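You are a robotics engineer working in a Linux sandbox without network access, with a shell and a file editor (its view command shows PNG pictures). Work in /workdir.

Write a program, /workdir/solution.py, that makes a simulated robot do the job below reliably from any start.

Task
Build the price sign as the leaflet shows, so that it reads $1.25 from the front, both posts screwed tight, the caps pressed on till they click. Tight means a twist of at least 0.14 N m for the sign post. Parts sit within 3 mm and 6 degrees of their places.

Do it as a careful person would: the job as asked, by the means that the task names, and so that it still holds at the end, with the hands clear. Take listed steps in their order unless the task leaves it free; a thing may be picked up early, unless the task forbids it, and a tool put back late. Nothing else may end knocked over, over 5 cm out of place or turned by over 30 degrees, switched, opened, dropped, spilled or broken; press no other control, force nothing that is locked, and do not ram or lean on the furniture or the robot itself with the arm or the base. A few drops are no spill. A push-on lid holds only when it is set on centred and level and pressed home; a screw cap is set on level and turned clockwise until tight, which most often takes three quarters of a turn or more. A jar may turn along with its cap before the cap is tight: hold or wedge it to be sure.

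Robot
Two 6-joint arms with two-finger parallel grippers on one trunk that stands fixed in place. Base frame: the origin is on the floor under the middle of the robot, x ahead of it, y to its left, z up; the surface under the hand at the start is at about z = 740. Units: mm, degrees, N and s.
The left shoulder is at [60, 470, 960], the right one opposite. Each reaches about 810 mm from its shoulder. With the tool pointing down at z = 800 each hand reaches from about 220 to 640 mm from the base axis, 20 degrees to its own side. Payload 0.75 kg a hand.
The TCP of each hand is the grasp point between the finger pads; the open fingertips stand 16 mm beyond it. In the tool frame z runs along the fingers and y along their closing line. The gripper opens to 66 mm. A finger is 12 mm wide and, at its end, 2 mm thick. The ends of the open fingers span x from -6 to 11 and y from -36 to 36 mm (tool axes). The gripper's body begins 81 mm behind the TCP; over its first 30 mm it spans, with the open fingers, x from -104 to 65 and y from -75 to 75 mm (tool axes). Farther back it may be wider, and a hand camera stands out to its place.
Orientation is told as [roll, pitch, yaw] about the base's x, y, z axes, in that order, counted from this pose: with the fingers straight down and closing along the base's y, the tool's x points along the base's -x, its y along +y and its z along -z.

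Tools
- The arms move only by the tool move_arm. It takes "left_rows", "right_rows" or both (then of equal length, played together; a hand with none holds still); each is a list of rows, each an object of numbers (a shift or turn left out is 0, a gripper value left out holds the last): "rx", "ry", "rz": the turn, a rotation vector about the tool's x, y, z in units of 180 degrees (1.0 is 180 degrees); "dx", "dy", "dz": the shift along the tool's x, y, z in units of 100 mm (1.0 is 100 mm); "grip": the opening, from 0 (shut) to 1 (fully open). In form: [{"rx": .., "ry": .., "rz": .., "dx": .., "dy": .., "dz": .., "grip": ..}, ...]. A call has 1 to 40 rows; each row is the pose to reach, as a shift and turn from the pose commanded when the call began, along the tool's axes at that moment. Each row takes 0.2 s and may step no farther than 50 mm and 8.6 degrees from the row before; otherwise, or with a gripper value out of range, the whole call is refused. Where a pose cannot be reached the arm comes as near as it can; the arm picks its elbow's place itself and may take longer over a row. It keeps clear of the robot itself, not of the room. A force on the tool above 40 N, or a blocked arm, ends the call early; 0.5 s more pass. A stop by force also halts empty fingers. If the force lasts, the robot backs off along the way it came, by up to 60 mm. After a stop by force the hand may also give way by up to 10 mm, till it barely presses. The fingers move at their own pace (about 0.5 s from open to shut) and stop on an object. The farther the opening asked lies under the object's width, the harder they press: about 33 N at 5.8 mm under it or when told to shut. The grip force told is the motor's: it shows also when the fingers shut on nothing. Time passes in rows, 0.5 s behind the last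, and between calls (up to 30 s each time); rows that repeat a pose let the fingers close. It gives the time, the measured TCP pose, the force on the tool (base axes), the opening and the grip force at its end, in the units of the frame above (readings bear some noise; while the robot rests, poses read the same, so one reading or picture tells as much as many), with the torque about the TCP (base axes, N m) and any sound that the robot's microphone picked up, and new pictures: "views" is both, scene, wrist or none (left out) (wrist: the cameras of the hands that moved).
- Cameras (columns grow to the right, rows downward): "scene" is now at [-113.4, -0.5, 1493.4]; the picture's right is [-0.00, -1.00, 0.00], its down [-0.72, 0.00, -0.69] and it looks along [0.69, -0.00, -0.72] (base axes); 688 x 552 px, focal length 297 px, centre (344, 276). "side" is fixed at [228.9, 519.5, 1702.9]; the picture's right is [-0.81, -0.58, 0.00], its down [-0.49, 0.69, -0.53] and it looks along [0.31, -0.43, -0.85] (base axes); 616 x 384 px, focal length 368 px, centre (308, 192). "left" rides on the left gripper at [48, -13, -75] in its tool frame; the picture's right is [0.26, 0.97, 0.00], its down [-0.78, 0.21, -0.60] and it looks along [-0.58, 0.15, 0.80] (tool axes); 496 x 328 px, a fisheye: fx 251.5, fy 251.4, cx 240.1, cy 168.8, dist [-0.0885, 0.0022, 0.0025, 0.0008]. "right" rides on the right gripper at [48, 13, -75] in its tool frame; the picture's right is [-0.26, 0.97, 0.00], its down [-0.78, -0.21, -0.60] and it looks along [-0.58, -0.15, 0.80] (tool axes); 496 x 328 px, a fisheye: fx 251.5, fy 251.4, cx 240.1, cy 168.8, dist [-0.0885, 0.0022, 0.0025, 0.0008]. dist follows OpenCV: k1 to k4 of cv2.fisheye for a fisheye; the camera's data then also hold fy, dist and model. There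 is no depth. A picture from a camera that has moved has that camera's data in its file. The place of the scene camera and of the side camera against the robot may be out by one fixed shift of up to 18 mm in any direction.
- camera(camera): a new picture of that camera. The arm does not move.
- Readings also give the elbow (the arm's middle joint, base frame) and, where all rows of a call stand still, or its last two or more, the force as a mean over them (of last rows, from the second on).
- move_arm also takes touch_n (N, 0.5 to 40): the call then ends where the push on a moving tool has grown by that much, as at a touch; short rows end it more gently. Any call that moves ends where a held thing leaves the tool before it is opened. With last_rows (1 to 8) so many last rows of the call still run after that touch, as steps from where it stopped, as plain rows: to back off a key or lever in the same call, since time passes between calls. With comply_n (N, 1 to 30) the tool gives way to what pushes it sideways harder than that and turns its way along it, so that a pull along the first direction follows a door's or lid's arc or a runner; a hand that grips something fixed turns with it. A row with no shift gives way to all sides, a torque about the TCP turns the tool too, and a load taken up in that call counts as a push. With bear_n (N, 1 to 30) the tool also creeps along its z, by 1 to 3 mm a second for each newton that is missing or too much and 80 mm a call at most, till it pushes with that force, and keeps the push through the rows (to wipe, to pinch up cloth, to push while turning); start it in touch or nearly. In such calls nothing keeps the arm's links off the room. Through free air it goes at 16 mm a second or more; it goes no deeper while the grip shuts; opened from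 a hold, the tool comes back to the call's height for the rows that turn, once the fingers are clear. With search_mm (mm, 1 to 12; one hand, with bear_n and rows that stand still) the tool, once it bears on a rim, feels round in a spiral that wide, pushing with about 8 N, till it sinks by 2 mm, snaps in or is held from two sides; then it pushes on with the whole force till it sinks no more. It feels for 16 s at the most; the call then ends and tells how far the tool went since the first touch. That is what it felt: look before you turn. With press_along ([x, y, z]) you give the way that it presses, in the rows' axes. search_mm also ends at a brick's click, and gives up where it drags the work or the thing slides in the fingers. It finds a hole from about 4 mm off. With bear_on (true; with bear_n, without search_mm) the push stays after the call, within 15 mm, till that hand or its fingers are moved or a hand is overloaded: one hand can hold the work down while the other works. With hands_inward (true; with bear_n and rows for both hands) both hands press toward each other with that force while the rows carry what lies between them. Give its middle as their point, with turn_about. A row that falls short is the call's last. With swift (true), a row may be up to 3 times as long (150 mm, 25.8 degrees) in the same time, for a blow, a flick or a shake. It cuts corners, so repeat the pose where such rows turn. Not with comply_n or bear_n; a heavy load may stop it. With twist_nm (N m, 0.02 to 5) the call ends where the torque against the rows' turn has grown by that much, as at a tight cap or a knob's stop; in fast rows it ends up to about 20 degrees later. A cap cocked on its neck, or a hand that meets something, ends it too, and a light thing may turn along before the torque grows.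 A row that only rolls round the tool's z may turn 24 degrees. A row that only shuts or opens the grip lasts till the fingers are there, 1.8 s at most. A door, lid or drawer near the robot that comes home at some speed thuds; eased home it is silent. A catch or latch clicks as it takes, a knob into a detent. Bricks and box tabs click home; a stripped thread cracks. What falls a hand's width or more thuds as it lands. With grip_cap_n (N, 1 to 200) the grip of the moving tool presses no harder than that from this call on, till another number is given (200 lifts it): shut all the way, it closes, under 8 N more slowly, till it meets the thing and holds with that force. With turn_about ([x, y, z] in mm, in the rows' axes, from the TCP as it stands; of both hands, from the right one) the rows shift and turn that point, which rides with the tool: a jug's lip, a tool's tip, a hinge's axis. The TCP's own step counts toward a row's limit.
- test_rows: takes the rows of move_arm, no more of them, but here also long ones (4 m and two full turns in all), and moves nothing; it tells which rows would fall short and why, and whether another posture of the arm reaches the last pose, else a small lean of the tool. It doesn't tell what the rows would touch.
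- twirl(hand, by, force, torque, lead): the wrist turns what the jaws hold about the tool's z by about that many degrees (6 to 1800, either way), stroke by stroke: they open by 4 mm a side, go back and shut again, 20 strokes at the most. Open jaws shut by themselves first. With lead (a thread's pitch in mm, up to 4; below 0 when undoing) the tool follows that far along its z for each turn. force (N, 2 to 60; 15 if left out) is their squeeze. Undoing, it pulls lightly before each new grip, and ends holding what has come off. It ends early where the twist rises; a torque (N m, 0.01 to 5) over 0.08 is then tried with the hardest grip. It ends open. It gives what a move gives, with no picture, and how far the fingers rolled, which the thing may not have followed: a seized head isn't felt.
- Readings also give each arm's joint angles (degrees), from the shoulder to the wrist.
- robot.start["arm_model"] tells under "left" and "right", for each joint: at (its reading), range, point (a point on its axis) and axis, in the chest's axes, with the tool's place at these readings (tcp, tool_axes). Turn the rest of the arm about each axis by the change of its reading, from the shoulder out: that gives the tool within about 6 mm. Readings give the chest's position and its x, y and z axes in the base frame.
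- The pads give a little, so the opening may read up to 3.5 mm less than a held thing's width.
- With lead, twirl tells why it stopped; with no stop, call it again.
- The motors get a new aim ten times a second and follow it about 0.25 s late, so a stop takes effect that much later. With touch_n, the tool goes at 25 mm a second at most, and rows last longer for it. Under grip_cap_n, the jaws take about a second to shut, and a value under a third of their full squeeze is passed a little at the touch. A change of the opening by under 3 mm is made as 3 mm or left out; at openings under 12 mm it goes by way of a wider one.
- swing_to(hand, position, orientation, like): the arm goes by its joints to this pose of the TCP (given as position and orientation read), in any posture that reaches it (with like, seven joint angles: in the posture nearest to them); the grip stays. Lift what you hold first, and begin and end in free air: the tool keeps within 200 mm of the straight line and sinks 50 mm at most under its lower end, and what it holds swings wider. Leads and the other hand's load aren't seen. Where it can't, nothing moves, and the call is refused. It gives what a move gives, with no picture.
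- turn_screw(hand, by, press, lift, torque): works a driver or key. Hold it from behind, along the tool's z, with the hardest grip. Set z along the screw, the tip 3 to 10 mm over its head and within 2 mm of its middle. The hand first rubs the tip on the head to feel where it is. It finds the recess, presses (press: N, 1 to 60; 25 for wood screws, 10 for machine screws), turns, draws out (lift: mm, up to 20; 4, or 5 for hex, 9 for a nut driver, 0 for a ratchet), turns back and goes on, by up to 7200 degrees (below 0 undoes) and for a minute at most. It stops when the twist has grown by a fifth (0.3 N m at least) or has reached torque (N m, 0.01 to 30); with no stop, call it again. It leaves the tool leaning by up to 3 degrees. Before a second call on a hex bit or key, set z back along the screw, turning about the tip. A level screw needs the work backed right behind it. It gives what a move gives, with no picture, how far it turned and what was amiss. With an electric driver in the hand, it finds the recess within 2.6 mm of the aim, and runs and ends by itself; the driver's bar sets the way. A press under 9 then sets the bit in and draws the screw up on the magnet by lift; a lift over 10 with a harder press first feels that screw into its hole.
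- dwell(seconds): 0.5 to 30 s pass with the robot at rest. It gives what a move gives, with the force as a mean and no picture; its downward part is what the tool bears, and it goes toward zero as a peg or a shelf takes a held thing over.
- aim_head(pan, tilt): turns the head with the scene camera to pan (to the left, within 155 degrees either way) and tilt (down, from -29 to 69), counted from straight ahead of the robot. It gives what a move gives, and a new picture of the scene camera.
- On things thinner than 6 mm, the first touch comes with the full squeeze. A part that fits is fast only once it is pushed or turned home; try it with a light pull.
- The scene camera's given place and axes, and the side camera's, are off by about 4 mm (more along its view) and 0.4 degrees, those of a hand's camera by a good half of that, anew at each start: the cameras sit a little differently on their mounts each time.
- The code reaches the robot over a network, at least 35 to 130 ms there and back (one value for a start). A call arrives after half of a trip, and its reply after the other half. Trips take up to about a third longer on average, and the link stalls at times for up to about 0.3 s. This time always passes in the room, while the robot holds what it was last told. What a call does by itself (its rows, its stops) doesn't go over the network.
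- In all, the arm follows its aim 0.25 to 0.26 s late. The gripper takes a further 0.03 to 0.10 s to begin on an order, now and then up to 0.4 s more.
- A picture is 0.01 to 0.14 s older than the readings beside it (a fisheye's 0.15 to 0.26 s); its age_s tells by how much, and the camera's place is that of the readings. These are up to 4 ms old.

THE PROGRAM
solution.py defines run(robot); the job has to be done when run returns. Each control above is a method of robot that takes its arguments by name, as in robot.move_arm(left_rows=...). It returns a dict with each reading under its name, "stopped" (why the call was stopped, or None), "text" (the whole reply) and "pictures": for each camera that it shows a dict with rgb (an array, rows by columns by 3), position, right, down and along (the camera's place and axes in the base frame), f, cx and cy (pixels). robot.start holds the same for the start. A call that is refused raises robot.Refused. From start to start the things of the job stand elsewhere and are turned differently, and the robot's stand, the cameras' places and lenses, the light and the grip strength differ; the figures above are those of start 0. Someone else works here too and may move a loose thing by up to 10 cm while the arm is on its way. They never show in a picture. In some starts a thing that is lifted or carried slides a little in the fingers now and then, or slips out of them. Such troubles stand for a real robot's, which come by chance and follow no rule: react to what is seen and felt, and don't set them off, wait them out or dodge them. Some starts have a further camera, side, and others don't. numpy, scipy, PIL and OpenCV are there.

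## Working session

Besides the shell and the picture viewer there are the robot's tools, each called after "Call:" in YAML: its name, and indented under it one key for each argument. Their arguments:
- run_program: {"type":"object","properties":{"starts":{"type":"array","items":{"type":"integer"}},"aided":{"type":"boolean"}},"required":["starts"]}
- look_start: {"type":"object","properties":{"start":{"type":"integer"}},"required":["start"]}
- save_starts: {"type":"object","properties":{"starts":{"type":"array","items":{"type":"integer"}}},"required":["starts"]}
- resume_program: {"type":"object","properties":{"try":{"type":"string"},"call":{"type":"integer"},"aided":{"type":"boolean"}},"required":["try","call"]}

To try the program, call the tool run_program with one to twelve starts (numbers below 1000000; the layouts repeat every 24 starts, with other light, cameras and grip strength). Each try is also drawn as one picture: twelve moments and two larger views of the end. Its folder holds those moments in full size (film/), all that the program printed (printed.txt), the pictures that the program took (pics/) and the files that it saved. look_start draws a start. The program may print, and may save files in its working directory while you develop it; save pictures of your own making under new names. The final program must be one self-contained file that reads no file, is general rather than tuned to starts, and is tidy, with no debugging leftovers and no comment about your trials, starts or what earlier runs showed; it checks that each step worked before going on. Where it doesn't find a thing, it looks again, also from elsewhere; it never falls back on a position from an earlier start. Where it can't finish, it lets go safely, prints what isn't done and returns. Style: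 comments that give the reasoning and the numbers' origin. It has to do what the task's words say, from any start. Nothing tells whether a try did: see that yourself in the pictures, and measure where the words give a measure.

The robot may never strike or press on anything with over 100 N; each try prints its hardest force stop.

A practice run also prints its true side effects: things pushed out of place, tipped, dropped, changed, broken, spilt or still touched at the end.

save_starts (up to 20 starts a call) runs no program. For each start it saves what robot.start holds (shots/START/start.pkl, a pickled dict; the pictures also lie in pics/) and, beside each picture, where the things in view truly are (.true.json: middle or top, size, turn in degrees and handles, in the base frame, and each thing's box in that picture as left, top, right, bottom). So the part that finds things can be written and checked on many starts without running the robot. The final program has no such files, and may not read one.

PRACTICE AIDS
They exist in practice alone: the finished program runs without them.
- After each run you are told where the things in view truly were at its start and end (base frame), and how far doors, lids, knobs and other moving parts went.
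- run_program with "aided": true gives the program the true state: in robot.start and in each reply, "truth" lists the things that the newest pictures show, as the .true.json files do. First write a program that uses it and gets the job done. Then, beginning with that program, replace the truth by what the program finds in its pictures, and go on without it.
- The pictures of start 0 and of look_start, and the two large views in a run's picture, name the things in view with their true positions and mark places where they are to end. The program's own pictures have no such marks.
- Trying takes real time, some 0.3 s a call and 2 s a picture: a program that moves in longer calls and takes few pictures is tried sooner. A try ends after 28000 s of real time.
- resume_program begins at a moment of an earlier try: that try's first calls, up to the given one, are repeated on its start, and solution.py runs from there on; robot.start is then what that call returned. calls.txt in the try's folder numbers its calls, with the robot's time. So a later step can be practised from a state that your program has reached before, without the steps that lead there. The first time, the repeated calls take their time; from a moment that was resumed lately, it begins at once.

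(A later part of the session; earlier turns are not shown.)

View /workdir/v/a.png

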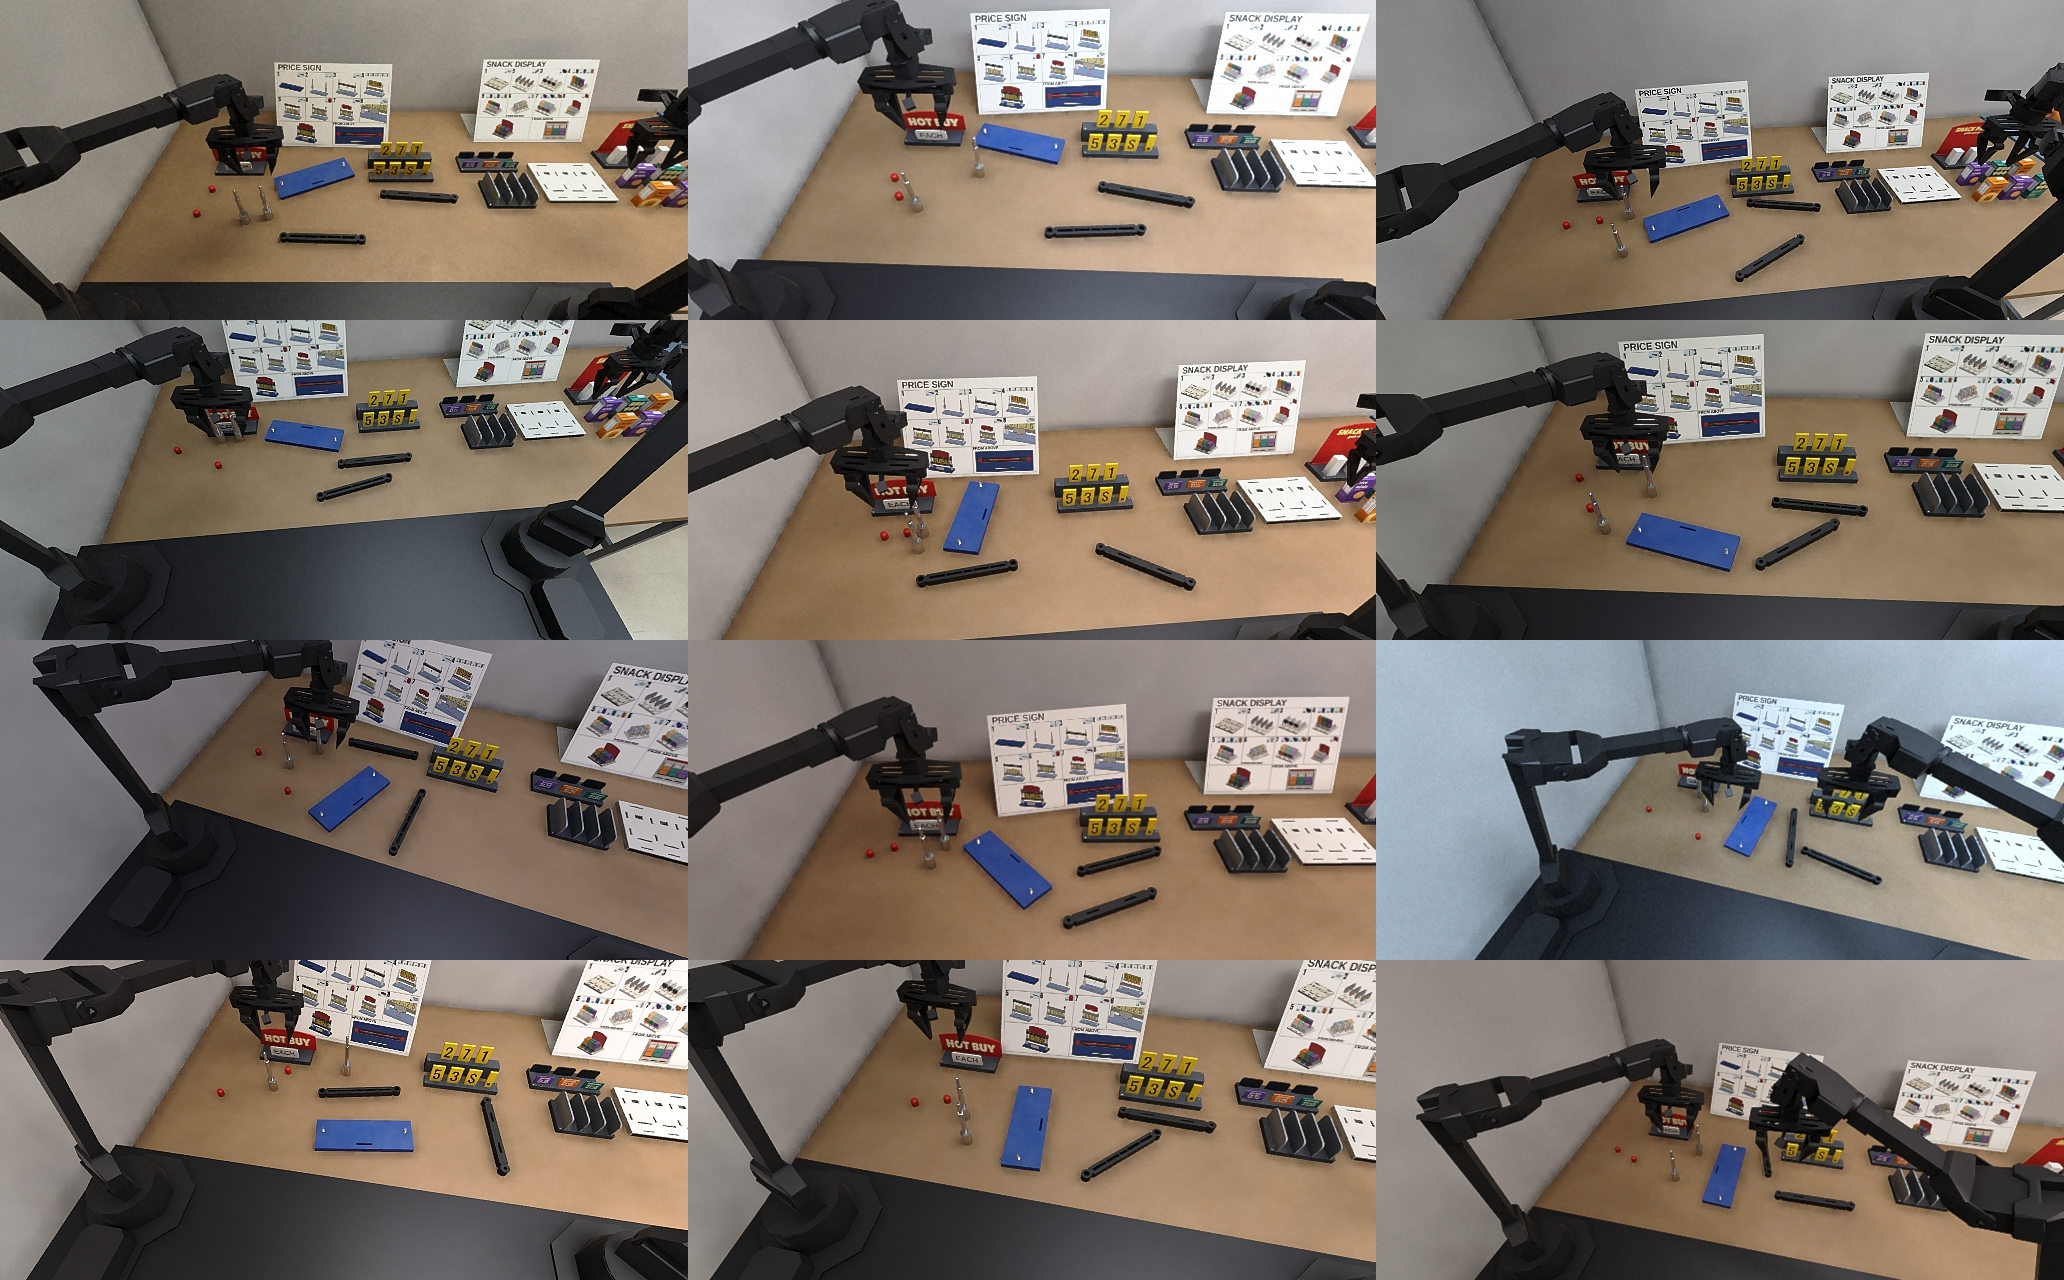

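View /workdir/v/b.png

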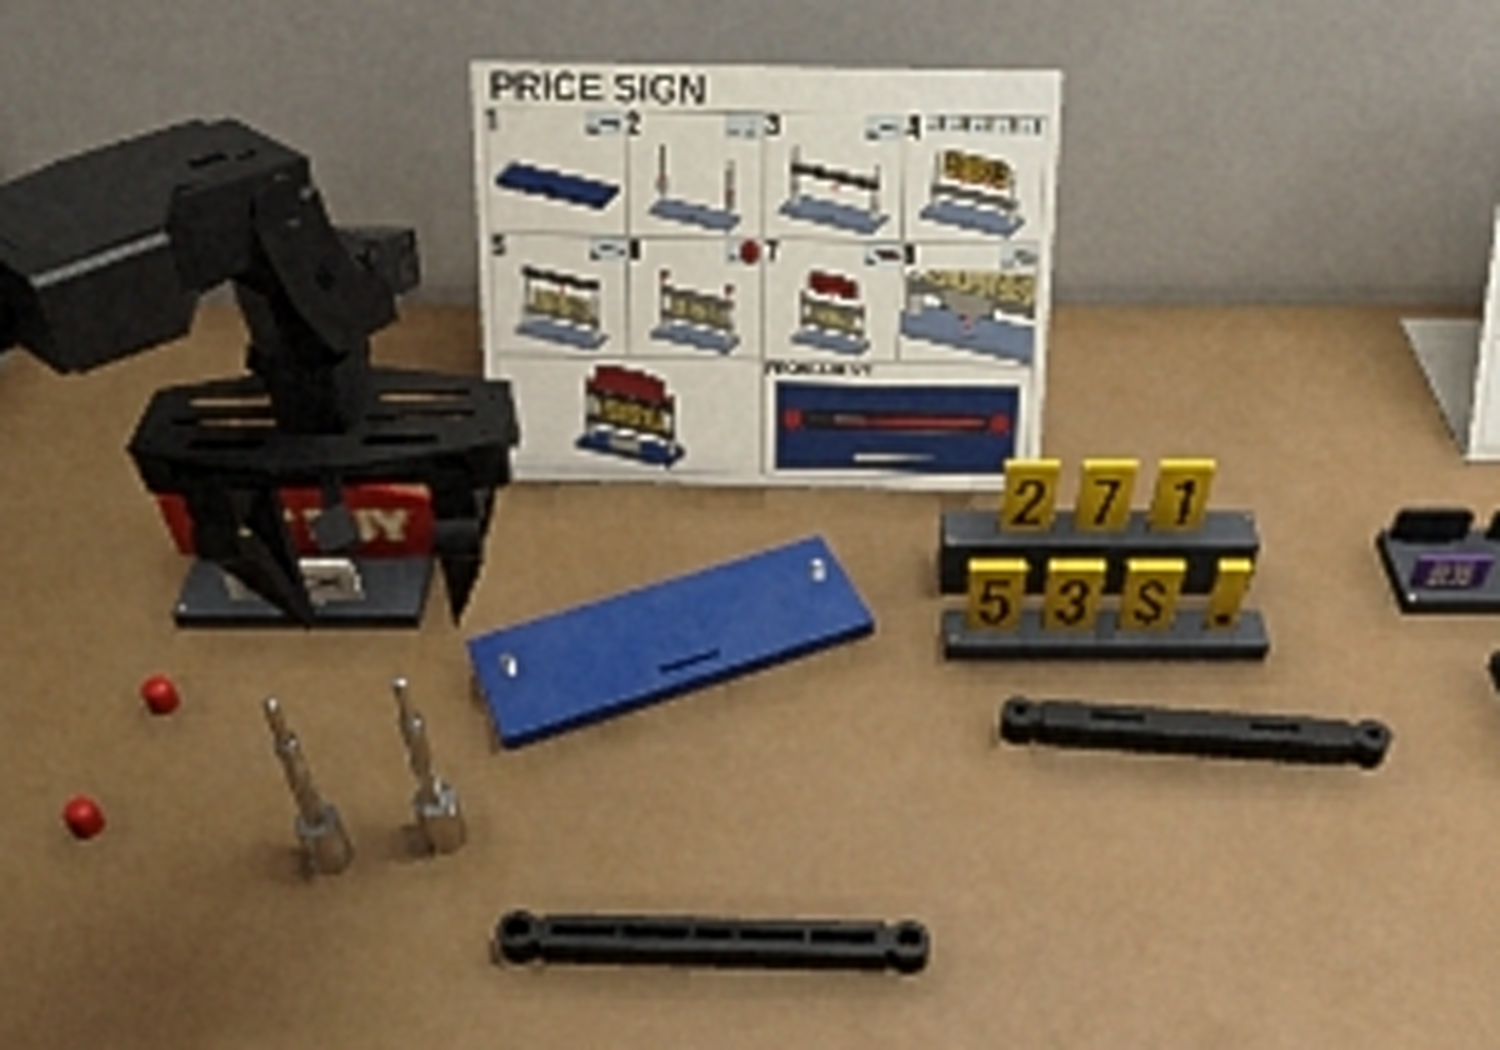

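```bash
cd /workdir; mkdir -p src; cat > src/explib.py <<'EOF'
import numpy as np, cv2, json, pickle, time
from scipy.spatial.transform import Rotation as Rot
R0 = np.diag([-1.0, 1.0, -1.0])
def rpy2R(o): return Rot.from_euler('xyz', o, degrees=True).as_matrix() @ R0
def R2rpy(R): return Rot.from_matrix(R @ R0.T).as_euler('xyz', degrees=True)
class Bot:
    def __init__(s, robot):
        s.r = robot; s.last = robot.start
        s.cmd = {h: s.read(h) for h in ('left', 'right')}
    def read(s, h): return np.array(s.last[h + '_position'], float), rpy2R(s.last[h + '_orientation'])
    def go(s, h, p, R=None, grip=None, step=40, rstep=7.5, hold=0, **kw):
        p = np.array(p, float)
        while True:
            p0, Q = s.cmd[h]
            R_ = Q if R is None else R
            d = Q.T @ (p - p0); rv = Rot.from_matrix(Q.T @ R_).as_rotvec()
            n = max(1, int(np.ceil(max(np.linalg.norm(d) / step, np.degrees(np.linalg.norm(rv)) / rstep))))
            m = min(n, 40 - hold)
            rows = []
            for i in range(1, m + 1):
                f = i / n
                row = dict(zip(('dx', 'dy', 'dz'), (d * f / 100).tolist())); row.update(zip(('rx', 'ry', 'rz'), (rv * f / np.pi).tolist()))
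                if grip is not None: row['grip'] = grip
                rows.append(row)
            rows += [rows[-1]] * hold
            s.last = s.r.move_arm(**{h + '_rows': rows}, **kw)
            f = m / n
            s.cmd[h] = (p0 + Q @ d * f, Q @ Rot.from_rotvec(rv * f).as_matrix())
            if s.last['stopped']:
                print('STOP', s.last['stopped']); s.cmd[h] = s.read(h); return s.last
            if m == n: return s.last
    def show(s, h, tag=''):
        L = s.last
        print(tag, 't', L['clock'], 'cmd', np.round(s.cmd[h][0], 1), np.round(R2rpy(s.cmd[h][1]), 1), 'read', L[h + '_position'], L[h + '_orientation'], 'F', L[h + '_contact_force'], 'T', L[h + '_torque'], 'w', L[h + '_grip_width'], L[h + '_grasp_force'], 'q', L[h + '_joint angles'])
def things(d): 
    t = d['truth']
    return t
EOF
cat src/explib.py > solution.py; cat >> solution.py <<'EOF'
def run(robot):
    b = Bot(robot)
    print(robot.start.get('truth'))
    print([a for a in dir(robot) if not a.startswith('_')])
    for p, o in [((560, 50, 1000), (0, -30, 0)), ((640, 50, 960), (0, -45, 0)),((680, 110, 980), (0, -45, 0)),((680, -10, 980), (0, -45, 0)),((680, 110, 900), (0, -45, 0)),((680, -10, 900), (0, -45, 0))]:
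        r = b.go('left', p, rpy2R(o), views='wrist', hold=2); b.show('left')
    print(r['text']); print(r.keys()); print(r['truth'])
    r = robot.camera(camera='scene'); print(r['text']); print(r.keys())
EOF
```

```text
(no output)
```

Call:
run_program:
  starts: [0]
  aided: true

```text
start 0: the program ran to its end; ended at 9 s after 7 calls; force stops 0; side effects: none; picture: runs/003_start0/film.png
truly, at the start (base frame, mm): sign base middle [586.0, 107.0, 755.0], turned -66.0 degrees; tile rail middle [343.0, 66.0, 750.0], turned 88.0 degrees; five tile middle [588.0, -112.0, 780.0], turned -90.0 degrees; dollar tile middle [588.0, -216.0, 780.0], turned -90.0 degrees; point tile middle [588.0, -268.0, 780.0], turned -90.0 degrees; two tile middle [653.0, -138.0, 812.0], turned -90.0 degrees; one tile middle [653.0, -242.0, 812.0], turned -90.0 degrees; grooved rail middle [499.0, -236.0, 751.0], turned -95.0 degrees; red header card middle [660.0, 370.0, 786.0], turned -90.0 degrees; white foot card middle [616.0, 370.0, 767.0], turned -90.0 degrees; sign post middle [408.0, 303.0, 813.0], turned 87.0 degrees; sign post middle [424.0, 236.0, 813.0], turned 82.0 degrees; post cap middle [432.0, 460.0, 751.0], turned 56.0 degrees; post cap middle [532.0, 443.0, 751.0], turned -45.0 degrees; divider middle [513.0, -585.0, 773.0], turned 0.0 degrees; divider middle [513.0, -545.0, 773.0], turned 0.0 degrees
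truly, at the end (base frame, mm): sign base middle [586.0, 107.0, 755.0], turned -66.0 degrees; tile rail middle [343.0, 66.0, 750.0], turned 88.0 degrees; five tile middle [588.0, -112.0, 780.0], turned -90.0 degrees; dollar tile middle [588.0, -216.0, 780.0], turned -90.0 degrees; point tile middle [588.0, -268.0, 780.0], turned -90.0 degrees; two tile middle [653.0, -138.0, 812.0], turned -90.0 degrees; one tile middle [653.0, -242.0, 812.0], turned -90.0 degrees; grooved rail middle [499.0, -236.0, 751.0], turned -95.0 degrees; red header card middle [660.0, 370.0, 786.0], turned -90.0 degrees; white foot card middle [616.0, 370.0, 767.0], turned -90.0 degrees; sign post middle [408.0, 303.0, 813.0], turned 87.0 degrees; sign post middle [424.0, 236.0, 813.0], turned 82.0 degrees; post cap middle [432.0, 460.0, 751.0], turned 56.0 degrees; post cap middle [532.0, 443.0, 751.0], turned -45.0 degrees; price sign leaflet middle [847.0, 46.0, 873.0], turned -92.0 degrees; three tile middle [588.0, -164.0, 780.0], turned -90.0 degrees
 'right_grasp_force', 'right_joint angles', 'right_elbow', "left joints allow a turn about the tool's z of", 'chest position', 'chest axes', 'head pan, tilt', 'truth', 'pictures'])
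[{'name': 'sign base', 'centre': [586.0, 107.0, 755.0], 'size': [264.0, 95.0, 30.0], 'yaw': -66.0, 'tilt': 0, 'foot_top_z': [740.0, 770.0]}, {'name': 'tile rail', 'centre': [343.0, 66.0, 750.0], 'size': [248.0, 24.0, 20.0], 'yaw': 88.0, 'tilt': 0, 'foot_top_z': [740.0, 760.0]}, {'name': 'five tile', 'centre': [588.0, -112.0, 780.0], 'size': [36.0, 6.0, 72.0], 'yaw': -90.0, 'tilt': 0, 'foot_top_z': [744.0, 816.0]}, {'name': 'dollar tile', 'centre': [588.0, -216.0, 780.0], 'size': [36.0, 6.0, 72.0], 'yaw': -90.0, 'tilt': 0, 'foot_top_z': [744.0, 816.0]}, {'name': 'point tile', 'centre': [588.0, -268.0, 780.0], 'size': [20.0, 6.0, 72.0], 'yaw': -90.0, 'tilt': 0, 'foot_top_z': [744.0, 816.0]}, {'name': 'two tile', 'centre': [653.0, -138.0, 812.0], 'size': [36.0, 6.0, 72.0], 'yaw': -90.0, 'tilt': 0, 'foot_top_z': [776.0, 848.0]}, {'name': 'one tile', 'centre': [653.0, -242.0, 812.0], 'size': [36.0, 6.0, 72.0], 'yaw': -90.0, 'tilt': 0, 'foot_top_z': [776.0, 848.0]}, {'name': 'grooved rail', 'centre': [499.0, -236.0, 751.0], 'size': [248.0, 24.0, 22.0], 'yaw': -95.0, 'tilt': 0, 'foot_top_z': [740.0, 762.0]}, {'name': 'red header card', 'centre': [660.0, 370.0, 786.0], 'size': [190.0, 4.0, 81.0], 'yaw': -90.0, 'tilt': 0, 'foot_top_z': [745.0, 826.0]}, {'name': 'white foot card', 'centre': [616.0, 370.0, 767.0], 'size': [90.0, 4.0, 45.0], 'yaw': -90.0, 'tilt': 0, 'foot_top_z': [745.0, 790.0]}, {'name': 'sign post', 'centre': [408.0, 303.0, 813.0], 'size': [26.0, 26.0, 146.0], 'yaw': 87.0, 'tilt': 0, 'foot_top_z': [740.0, 886.0]}, {'name': 'sign post', 'centre': [424.0, 236.0, 813.0], 'size': [26.0, 26.0, 146.0], 'yaw': 82.0, 'tilt': 0, 'foot_top_z': [740.0, 886.0]}, {'name': 'post cap', 'centre': [432.0, 460.0, 751.0], 'size': [20.0, 20.0, 22.0], 'yaw': 56.0, 'tilt': 0, 'foot_top_z':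 [740.0, 762.0]}, {'name': 'post cap', 'centre': [532.0, 443.0, 751.0], 'size': [20.0, 20.0, 22.0], 'yaw': -45.0, 'tilt': 0, 'foot_top_z': [740.0, 762.0]}, {'name': 'price sign leaflet', 'centre': [847.0, 46.0, 873.0], 'size': [420.0, 193.0, 265.0], 'yaw': -92.0, 'tilt': 0, 'foot_top_z': [740.0, 1005.0]}, {'name': 'three tile', 'centre': [588.0, -164.0, 780.0], 'size': [36.0, 6.0, 72.0], 'yaw': -90.0, 'tilt': 0, 'foot_top_z': [744.0, 816.0]}]
taken
dict_keys(['stopped', 'text', 'taken', 'truth', 'pictures'])
```

```bash
cd /workdir; ls -R runs/003_start0; cut -c1-400 runs/003_start0/printed.txt | head -50; cat runs/003_start0/calls.txt | cut -c1-200; cat > tile.py <<'EOF'
import sys, cv2, numpy as np
# usage: tile.py out cols scale rot files...
out, cols, sc, rot = sys.argv[1], int(sys.argv[2]), float(sys.argv[3]), int(sys.argv[4])
ims=[]
for f in sys.argv[5:]:
    im=cv2.imread(f)
    if rot: im=im[::-1,::-1].copy()
    im=cv2.resize(im,None,fx=sc,fy=sc,interpolation=cv2.INTER_CUBIC if sc>1 else cv2.INTER_AREA)
    cv2.putText(im,f.split('/')[-1][:-4],(3,14),0,0.5,(0,255,0),1)
    ims.append(im)
H=max(i.shape[0] for i in ims);W=max(i.shape[1] for i in ims)
ims=[cv2.copyMakeBorder(i,0,H-i.shape[0],0,W-i.shape[1],0) for i in ims]
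while len(ims)%cols: ims.append(np.zeros_like(ims[0]))
cv2.imwrite(out,np.vstack([np.hstack(ims[i:i+cols]) for i in range(0,len(ims),cols)]))
EOF
python3 tile.py v/a.png 2 2 1 $(ls runs/003_start0/pics/*left.png | tail -6)
```

```text
runs/003_start0:
calls.txt
film
film.png
pics
printed.txt
solution.py

runs/003_start0/film:
00_0s.png
01_0s.png
02_5s.png
03_5s.png
04_5s.png
05_5s.png
06_9s.png
07_9s.png
08_9s.png
09_9s.png
10_9s.png
11_9s.png

runs/003_start0/pics:
000_left.json
000_left.png
000_right.json
000_right.png
000_scene.json
000_scene.png
000_side.json
000_side.png
001_left.json
001_left.png
002_left.json
002_left.png
003_left.json
003_left.png
005_left.json
005_left.png
006_left.json
006_left.png
007_left.json
007_left.png
008_scene.json
008_scene.png
[{'name': 'sign base', 'centre': [586.0, 107.0, 755.0], 'size': [264.0, 95.0, 30.0], 'yaw': -66.0, 'tilt': 0, 'foot_top_z': [740.0, 770.0]}, {'name': 'tile rail', 'centre': [343.0, 66.0, 750.0], 'size': [248.0, 24.0, 20.0], 'yaw': 88.0, 'tilt': 0, 'foot_top_z': [740.0, 760.0]}, {'name': 'five tile', 'centre': [588.0, -112.0, 780.0], 'size': [36.0, 6.0, 72.0], 'yaw': -90.0, 'tilt': 0, 'foot_top_z':
['Refused', 'start']
 t 2.1 cmd [ 560.   50. 1000.] [ -0. -30.   0.] read [542.9, 63.8, 1001.3] [0.0, -27.0, 0.1] F [-3.5, 4.2, 0.1] T [-0.22, -0.13, -0.13] w 66.1 0.1 q [46.0, 56.2, 0.0, 13.9, -19.1, 90.4, 42.6]
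 t 3.7 cmd [640.  50. 960.] [  0. -45.   0.] read [616.8, 63.9, 957.0] [0.3, -41.5, -0.5] F [-1.8, 2.4, 2.8] T [0.06, 0.25, 0.08] w 66.1 0.0 q [43.7, 64.0, 0.0, 12.7, -28.6, 73.0, 44.3]
 t 5.1 cmd [680. 110. 980.] [  0. -45.   0.] read [661.8, 123.8, 959.0] [0.9, -40.8, -0.2] F [7.8, -5.2, -3.2] T [0.2, 0.17, 0.12] w 66.1 0.0 q [36.5, 62.0, 0.0, 16.1, -25.2, 69.5, 38.6]
 t 5.9 cmd [680. -10. 980.] [  0. -45.   0.] read [661.5, 122.4, 973.7] [0.0, -41.9, 0.2] F [-4.3, 4.4, 1.4] T [-0.14, -0.27, -0.07] w 66.1 0.1 q [36.6, 61.4, 0.0, 14.8, -25.1, 70.0, 38.2]
 t 7.8 cmd [680. 110. 900.] [  0. -45.   0.] read [654.1, 242.9, 879.7] [0.5, -40.6, -0.1] F [13.4, -7.1, -2.6] T [0.06, 0.23, 0.13] w 66.1 0.0 q [26.2, 40.8, 0.0, 72.1, -31.8, 34.0, 47.7]
 t 9.4 cmd [680. -10. 900.] [  0. -45.   0.] read [651.3, 118.7, 895.5] [-0.1, -42.0, -0.1] F [-14.6, 11.1, 0.1] T [-0.13, -0.18, -0.09] w 66.1 0.1 q [37.5, 54.7, 0.0, 43.0, -31.3, 51.2, 50.4]
clock: 9.4
left_position: [651.3, 118.7, 895.5]
left_orientation: [-0.1, -42.0, -0.1]
left_contact_force: [-14.6, 11.1, 0.1]
left_mean force: [-12.63, 9.43, -0.23]
left_torque: [-0.13, -0.18, -0.09]
left_grip_width: 66.1
left_grasp_force: 0.1
left_joint angles: [37.5, 54.7, 0.0, 43.0, -31.3, 51.2, 50.4]
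left_elbow: [281.8, 300.3, 1085.0]
right_position: [362.8, -669.3, 1035.6]
right_orientation: [0.8, 1.3, -0.2]
right_contact_force: [0.2, -0.4, 1.0]
right_mean force: [0.38, 0.0, -0.02]
right_torque: [0.05, 0.1, -0.01]
right_grip_width: 66.1
right_grasp_force: 0.0
right_joint angles: [-33.4, 1.8, 0.0, 92.5, 0.0, 87.2, -33.2]
right_elbow: [118.0, -507.9, 1258.0]
left joints allow a turn about the tool's z of: [220.0, -120.0]
chest position: [0.2, -0.0, 960.2]
chest axes: [[1.0, 0.0, 0.0], [0.0, 1.0, 0.0], [0.0, 0.0, 1.0]]
head pan, tilt: [-0.3, 46.3]
dict_keys(['stopped', 'text', 'clock', 'left_position', 'left_orientation', 'left_contact_force', 'left_mean force', 'left_torque', 'left_grip_width', 'left_grasp_force', 'left_joint angles', 'left_elbow', 'right_position', 'right_orientation', 'right_contact_force', 'right_mean force', 'right_torque', 'right_grip_width', 'right_grasp_force', 'right_joint angles', 'right_elbow', "left joints allow
[{'name': 'sign base', 'centre': [586.0, 107.0, 755.0], 'size': [264.0, 95.0, 30.0], 'yaw': -66.0, 'tilt': 0, 'foot_top_z': [740.0, 770.0]}, {'name': 'tile rail', 'centre': [343.0, 66.0, 750.0], 'size': [248.0, 24.0, 20.0], 'yaw': 88.0, 'tilt': 0, 'foot_top_z': [740.0, 760.0]}, {'name': 'five tile', 'centre': [588.0, -112.0, 780.0], 'size': [36.0, 6.0, 72.0], 'yaw': -90.0, 'tilt': 0, 'foot_top_z':
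taken
dict_keys(['stopped', 'text', 'taken', 'truth', 'pictures'])
1 2.1 s move_arm
2 3.7 s move_arm
3 5.1 s move_arm
4 5.9 s move_arm
5 7.8 s move_arm
6 9.4 s move_arm
7 9.5 s camera
```

View /workdir/v/a.png

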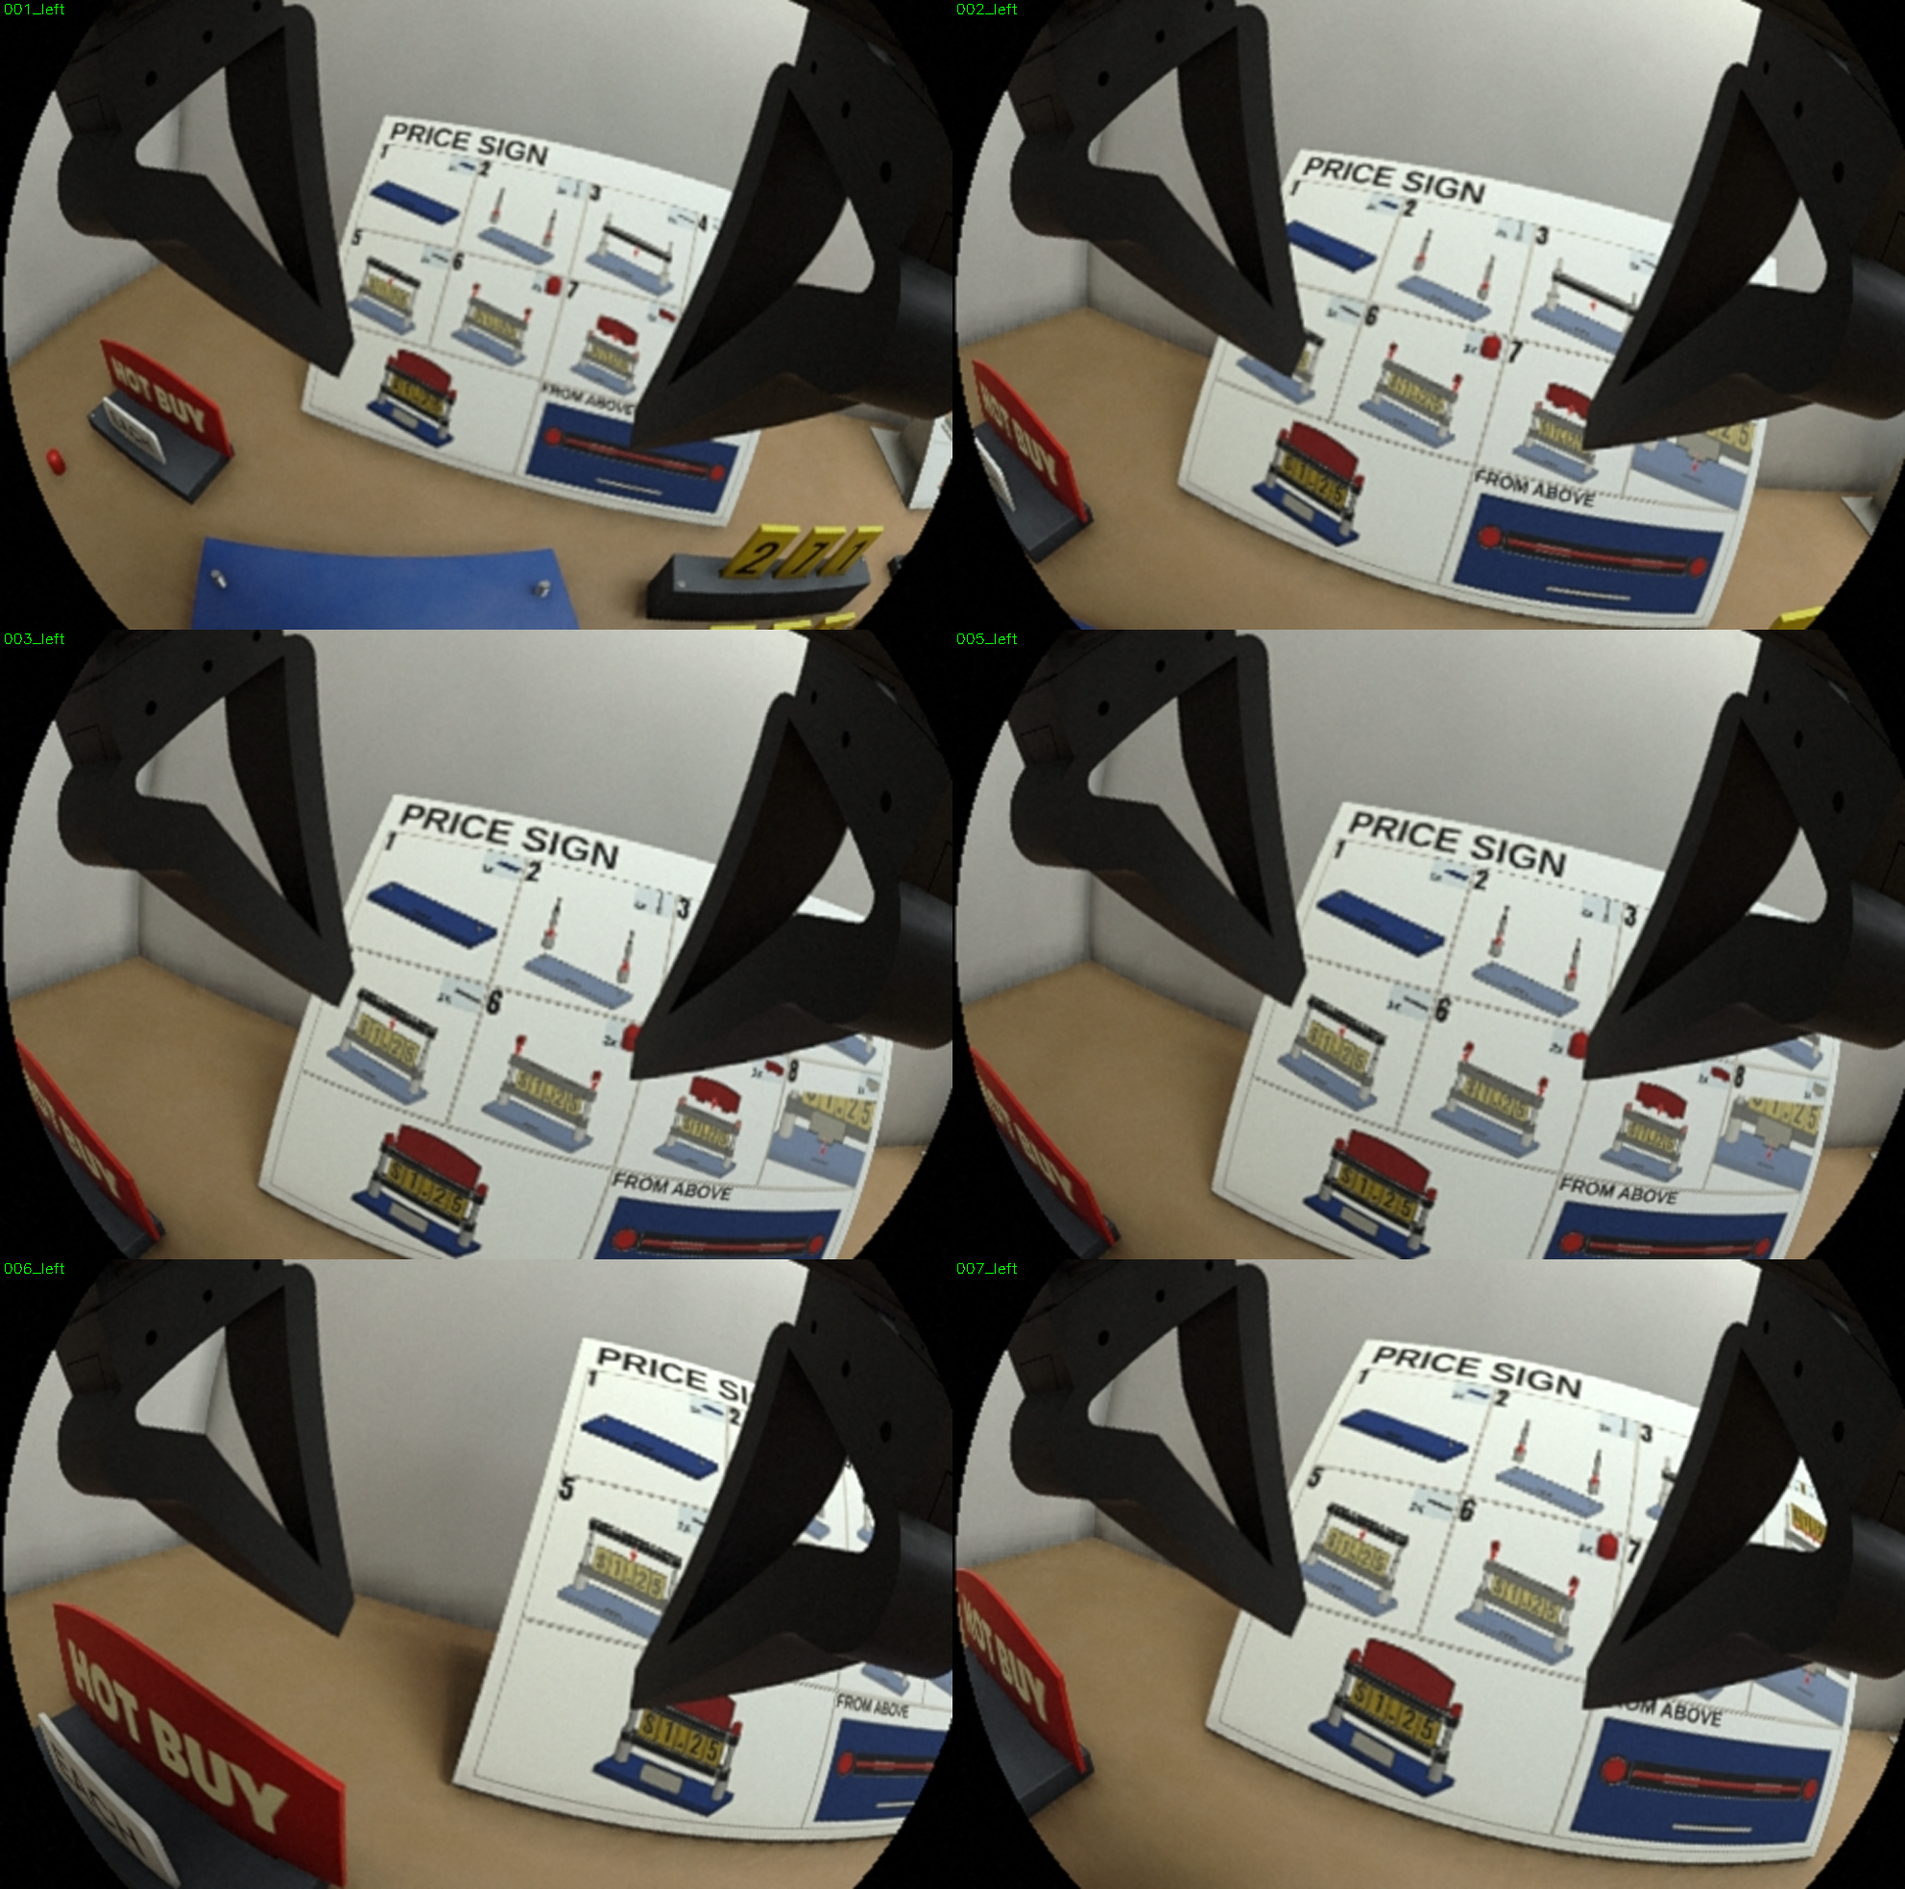

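```bash
cd /workdir
python3 - <<'EOF'
import pickle, numpy as np
from scipy.spatial.transform import Rotation as Rot
np.set_printoptions(precision=2,suppress=True)
for s in (0,1,6):
  d=pickle.load(open(f'/workdir/shots/{s}/start.pkl','rb'))
  for h in ('left','right'):
    m=d['arm_model'][h]
    P=np.array(m['point']);A=np.array(m['axis']);tcp=np.array(m['tcp']);Rt=np.array(m['tool_axes']).T
    # unwind to zero
    for j in range(7):
        if not A[j].any(): continue
        R=Rot.from_rotvec(-np.radians(m['at'][j])*A[j]/np.linalg.norm(A[j])).as_matrix()
        P[j+1:]=(P[j+1:]-P[j])@R.T+P[j];A[j+1:]=A[j+1:]@R.T;tcp=R@(tcp-P[j])+P[j];Rt=R@Rt
    print(s,h,P.tolist().__repr__() if 0 else '',np.round(P,1).tolist(),np.round(A,3).tolist(),tcp,np.round(Rt,3).tolist())
EOF
```

```text
0 left  [[60.0, 470.0, -48.1], [60.0, 470.0, 0.0], [60.0, 470.0, 0.0], [119.6, 470.0, 300.0], [119.6, 470.0, 500.0], [119.6, 470.0, 600.0], [119.6, 470.0, 704.8]] [[0.0, 0.0, -1.0], [-0.0, 1.0, 0.0], [0.0, 0.0, 0.0], [-0.0, 1.0, -0.0], [0.0, 0.0, -1.0], [-0.0, 1.0, 0.0], [0.0, 0.0, -1.0]] [119.48 470.01 799.83] [[1.0, 0.001, -0.001], [-0.001, 1.0, -0.0], [0.001, -0.0, 1.0]]
0 right  [[60.0, -470.0, -48.0], [60.0, -470.0, 0.0], [60.0, -470.0, 0.0], [119.6, -470.0, 300.0], [119.6, -470.0, 500.0], [119.6, -470.0, 600.0], [119.6, -470.0, 704.7]] [[0.0, 0.0, 1.0], [0.0, 1.0, 0.0], [0.0, 0.0, 0.0], [0.0, 1.0, -0.0], [0.0, 0.0, 1.0], [0.0, 1.0, -0.0], [-0.0, 0.0, 1.0]] [ 119.51 -470.04  799.64] [[1.0, -0.001, -0.001], [0.001, 1.0, 0.0], [0.001, -0.0, 1.0]]
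1 left  [[60.0, 470.0, -48.1], [60.0, 470.0, 0.0], [60.0, 470.0, 0.0], [119.6, 470.0, 300.0], [119.6, 470.0, 500.0], [119.6, 470.0, 600.0], [119.6, 470.0, 704.7]] [[0.0, 0.0, -1.0], [0.0, 1.0, 0.0], [0.0, 0.0, 0.0], [0.0, 1.0, -0.0], [-0.0, -0.0, -1.0], [0.0, 1.0, 0.0], [-0.0, 0.0, -1.0]] [119.57 470.05 799.76] [[1.0, 0.001, -0.001], [-0.001, 1.0, -0.0], [0.001, 0.0, 1.0]]
1 right  [[60.0, -470.0, -48.0], [60.0, -470.0, 0.0], [60.0, -470.0, 0.0], [119.5, -470.0, 300.0], [119.6, -470.0, 500.1], [119.6, -470.0, 600.0], [119.6, -470.0, 704.8]] [[0.0, 0.0, 1.0], [-0.0, 1.0, 0.0], [0.0, 0.0, 0.0], [-0.0, 1.0, -0.0], [0.0, -0.0, 1.0], [-0.0, 1.0, 0.0], [-0.0, -0.0, 1.0]] [ 119.48 -469.98  799.7 ] [[1.0, -0.001, -0.001], [0.001, 1.0, -0.0], [0.001, -0.0, 1.0]]
6 left  [[60.0, 470.0, -48.0], [60.0, 470.0, 0.0], [60.0, 470.0, 0.0], [119.6, 470.0, 300.0], [119.7, 470.0, 500.0], [119.6, 470.0, 600.0], [119.6, 470.0, 704.8]] [[0.0, 0.0, -1.0], [0.0, 1.0, 0.0], [0.0, 0.0, 0.0], [0.0, 1.0, 0.0], [0.0, -0.0, -1.0], [0.0, 1.0, -0.0], [0.0, -0.0, -1.0]] [119.53 469.97 799.8 ] [[1.0, 0.001, -0.001], [-0.001, 1.0, -0.0], [0.001, -0.0, 1.0]]
6 right  [[60.0, -470.0, -48.1], [60.0, -470.0, 0.0], [60.0, -470.0, 0.0], [119.5, -470.1, 300.0], [119.6, -470.0, 500.1], [119.6, -470.0, 600.1], [119.6, -470.0, 704.8]] [[0.0, 0.0, 1.0], [0.0, 1.0, 0.0], [0.0, 0.0, 0.0], [0.0, 1.0, 0.0], [0.0, -0.0, 1.0], [0.0, 1.0, 0.0], [0.0, -0.0, 1.0]] [ 119.49 -469.96  799.84] [[1.0, -0.001, -0.001], [0.001, 1.0, -0.0], [0.001, -0.0, 1.0]]
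```

```bash
cd /workdir
cat >> src/explib.py <<'EOF'
def Rx(a): c, s = np.cos(np.radians(a)), np.sin(np.radians(a)); return np.array([[1, 0, 0], [0, c, -s], [0, s, c]])
def Ry(a): c, s = np.cos(np.radians(a)), np.sin(np.radians(a)); return np.array([[c, 0, s], [0, 1, 0], [-s, 0, c]])
def Rz(a): c, s = np.cos(np.radians(a)), np.sin(np.radians(a)); return np.array([[c, -s, 0], [s, c, 0], [0, 0, 1]])
SH = {'left': np.array([60., 470, 960]), 'right': np.array([60., -470, 960])}
SG = {'left': -1, 'right': 1}
def fk(h, q):
    s = SG[h]
    R = Rz(s * q[0]) @ Ry(q[1]); p = SH[h] + R @ [59.6, 0, 300]
    R = R @ Ry(q[3]); p = p + R @ [0, 0, 300.]
    R = R @ Rz(s * q[4]) @ Ry(q[5]) @ Rz(s * q[6])
    return p + R @ [0, 0, 199.8], R
def ik(h, p, R):
    s = SG[h]; w = np.array(p) - R[:, 2] * 199.8 - SH[h]
    a = np.degrees(np.arctan2(w[1], w[0])); r = np.hypot(w[0], w[1]); D = np.linalg.norm(w)
    L1 = np.hypot(59.6, 300); off = np.degrees(np.arctan2(59.6, 300))
    c = (D * D - L1 * L1 - 300 * 300) / (2 * L1 * 300)
    if c > 1: return None
    e = np.degrees(np.arccos(c))
    q2 = np.degrees(np.arctan2(r, w[2]) - np.arctan2(300 * np.sin(np.radians(e)), L1 + 300 * c)) - off
    q4 = e + off
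    M = (Rz(a) @ Ry(q2 + q4)).T @ R
    q6 = np.degrees(np.arccos(np.clip(M[2, 2], -1, 1))); q5 = np.degrees(np.arctan2(M[1, 2], M[0, 2])); q7 = np.degrees(np.arctan2(M[2, 1], -M[2, 0]))
    return np.array([s * a, q2, 0, q4, s * q5, q6, s * q7])
def down(yaw=0, tilt=0, tdir=None):
    "tool down with yaw; then tilted so that it points toward azimuth tdir"
    if tdir is None: tdir = yaw
    return Rz(tdir) @ Ry(-tilt) @ Rz(-tdir) @ Rz(yaw) @ R0
def truth(d):
    T = {}
    for t in d['truth']: T.setdefault(t['name'], []).append(t)
    return T
def goto(b, h, p, R, n=2, **kw):
    p = np.array(p, float)
    views = kw.pop('views', None)
    r = b.go(h, p, R, **kw)
    for i in range(n):
        pr, Rr = b.read(h); pc, Rc = b.cmd[h]
        r = b.go(h, pc + (p - pr), R @ Rr.T @ Rc, hold=1)
    if views: r = b.r.camera(camera=h)
    return r
EOF
cat src/explib.py > solution.py; cat >> solution.py <<'EOF'
def run(robot):
    b = Bot(robot)
    log = []
    def shot(h, p, R, tag, grip=None):
        q = ik(h, p, R)
        if q is None or q[3] < 25: print('unreach', tag); return
        r = goto(b, h, p, R, n=1, views=1, grip=grip); b.show(h, tag)
        log.append((tag, h, {k: v for k, v in b.last.items() if k not in ('pictures', 'text', 'truth')}, b.cmd[h], r['pictures'][h]))
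    # base at 355,120 yaw 75; studs at +-112
    s1 = np.array([355, 120]) + 112 * np.array([np.cos(np.radians(75)), np.sin(np.radians(75))])
    s2 = np.array([355, 120]) - 112 * np.array([np.cos(np.radians(75)), np.sin(np.radians(75))])
    shot('left', [330, 120, 980], down(-15), 'base0')
    shot('left', [330, 120, 900], down(-15), 'base1')
    shot('left', [320, 120, 830], down(-15), 'base2')
    shot('left', [370, 110, 800], down(-15), 'slot')
    shot('left', [s2[0] - 20, s2[1], 800], down(-15), 'stud')
    shot('left', [s2[0] - 20, s2[1], 830], down(-15, 30), 'stud2')
    shot('left', [330, 100, 900], down(-15), 'base3')
    shot('left', [330, 100, 960], down(-15), 'base4')
    shot('left', [370, 321, 930], down(0), 'post0')
    shot('left', [340, 321, 930], down(0, 30), 'post1')
    shot('left', [320, 321, 860], down(0, 45), 'post2')
    shot('left', [300, 321, 810], down(0, 45), 'post3')
    shot('left', [300, 321, 950], down(0, 20), 'up')
    shot('left', [440, 400, 950], down(0, 0), 'up')
    shot('left', [545, 440, 800], down(0, 0), 'cap')
    shot('left', [540, 440, 780], down(0, 45), 'cap2')
    shot('left', [560, 330, 950], down(0, 20), 'cards')
    shot('left', [600, 320, 880], down(0, 35), 'cards')
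    shot('left', [400, 320, 980], down(0, 0), 'up')
    shot('right', [350, -300, 1000], down(0), 'up')
    shot('right', [340, -162, 900], down(32), 'grail0')
    shot('right', [340, -162, 800], down(32), 'grail1')
    shot('right', [404, -257, 790], down(32), 'grail2')
    shot('right', [450, -227, 900], down(-6), 'trail0')
    shot('right', [455, -227, 800], down(-6), 'trail1')
    shot('right', [450, -330, 790], down(-6), 'trail2')
    shot('right', [440, -330, 790], down(-6, 40), 'trail3')
    shot('right', [520, -240, 900], down(0, 20), 'rack0')
    shot('right', [560, -240, 850], down(0, 30), 'rack1')
    shot('right', [630, -240, 880], down(0, 40), 'rack2')
    pickle.dump(log, open('log.pkl', 'wb'))
    # small steps
    goto(b, 'right', [400, -250, 900], down(0))
    for ax in range(3):
        for d in [1] * 8 + [-1] * 14:
            p = b.cmd['right'][0].copy(); p[ax] += d
            b.go('right', p, None); b.show('right', 'step')
EOF
```

```text
(no output)
```

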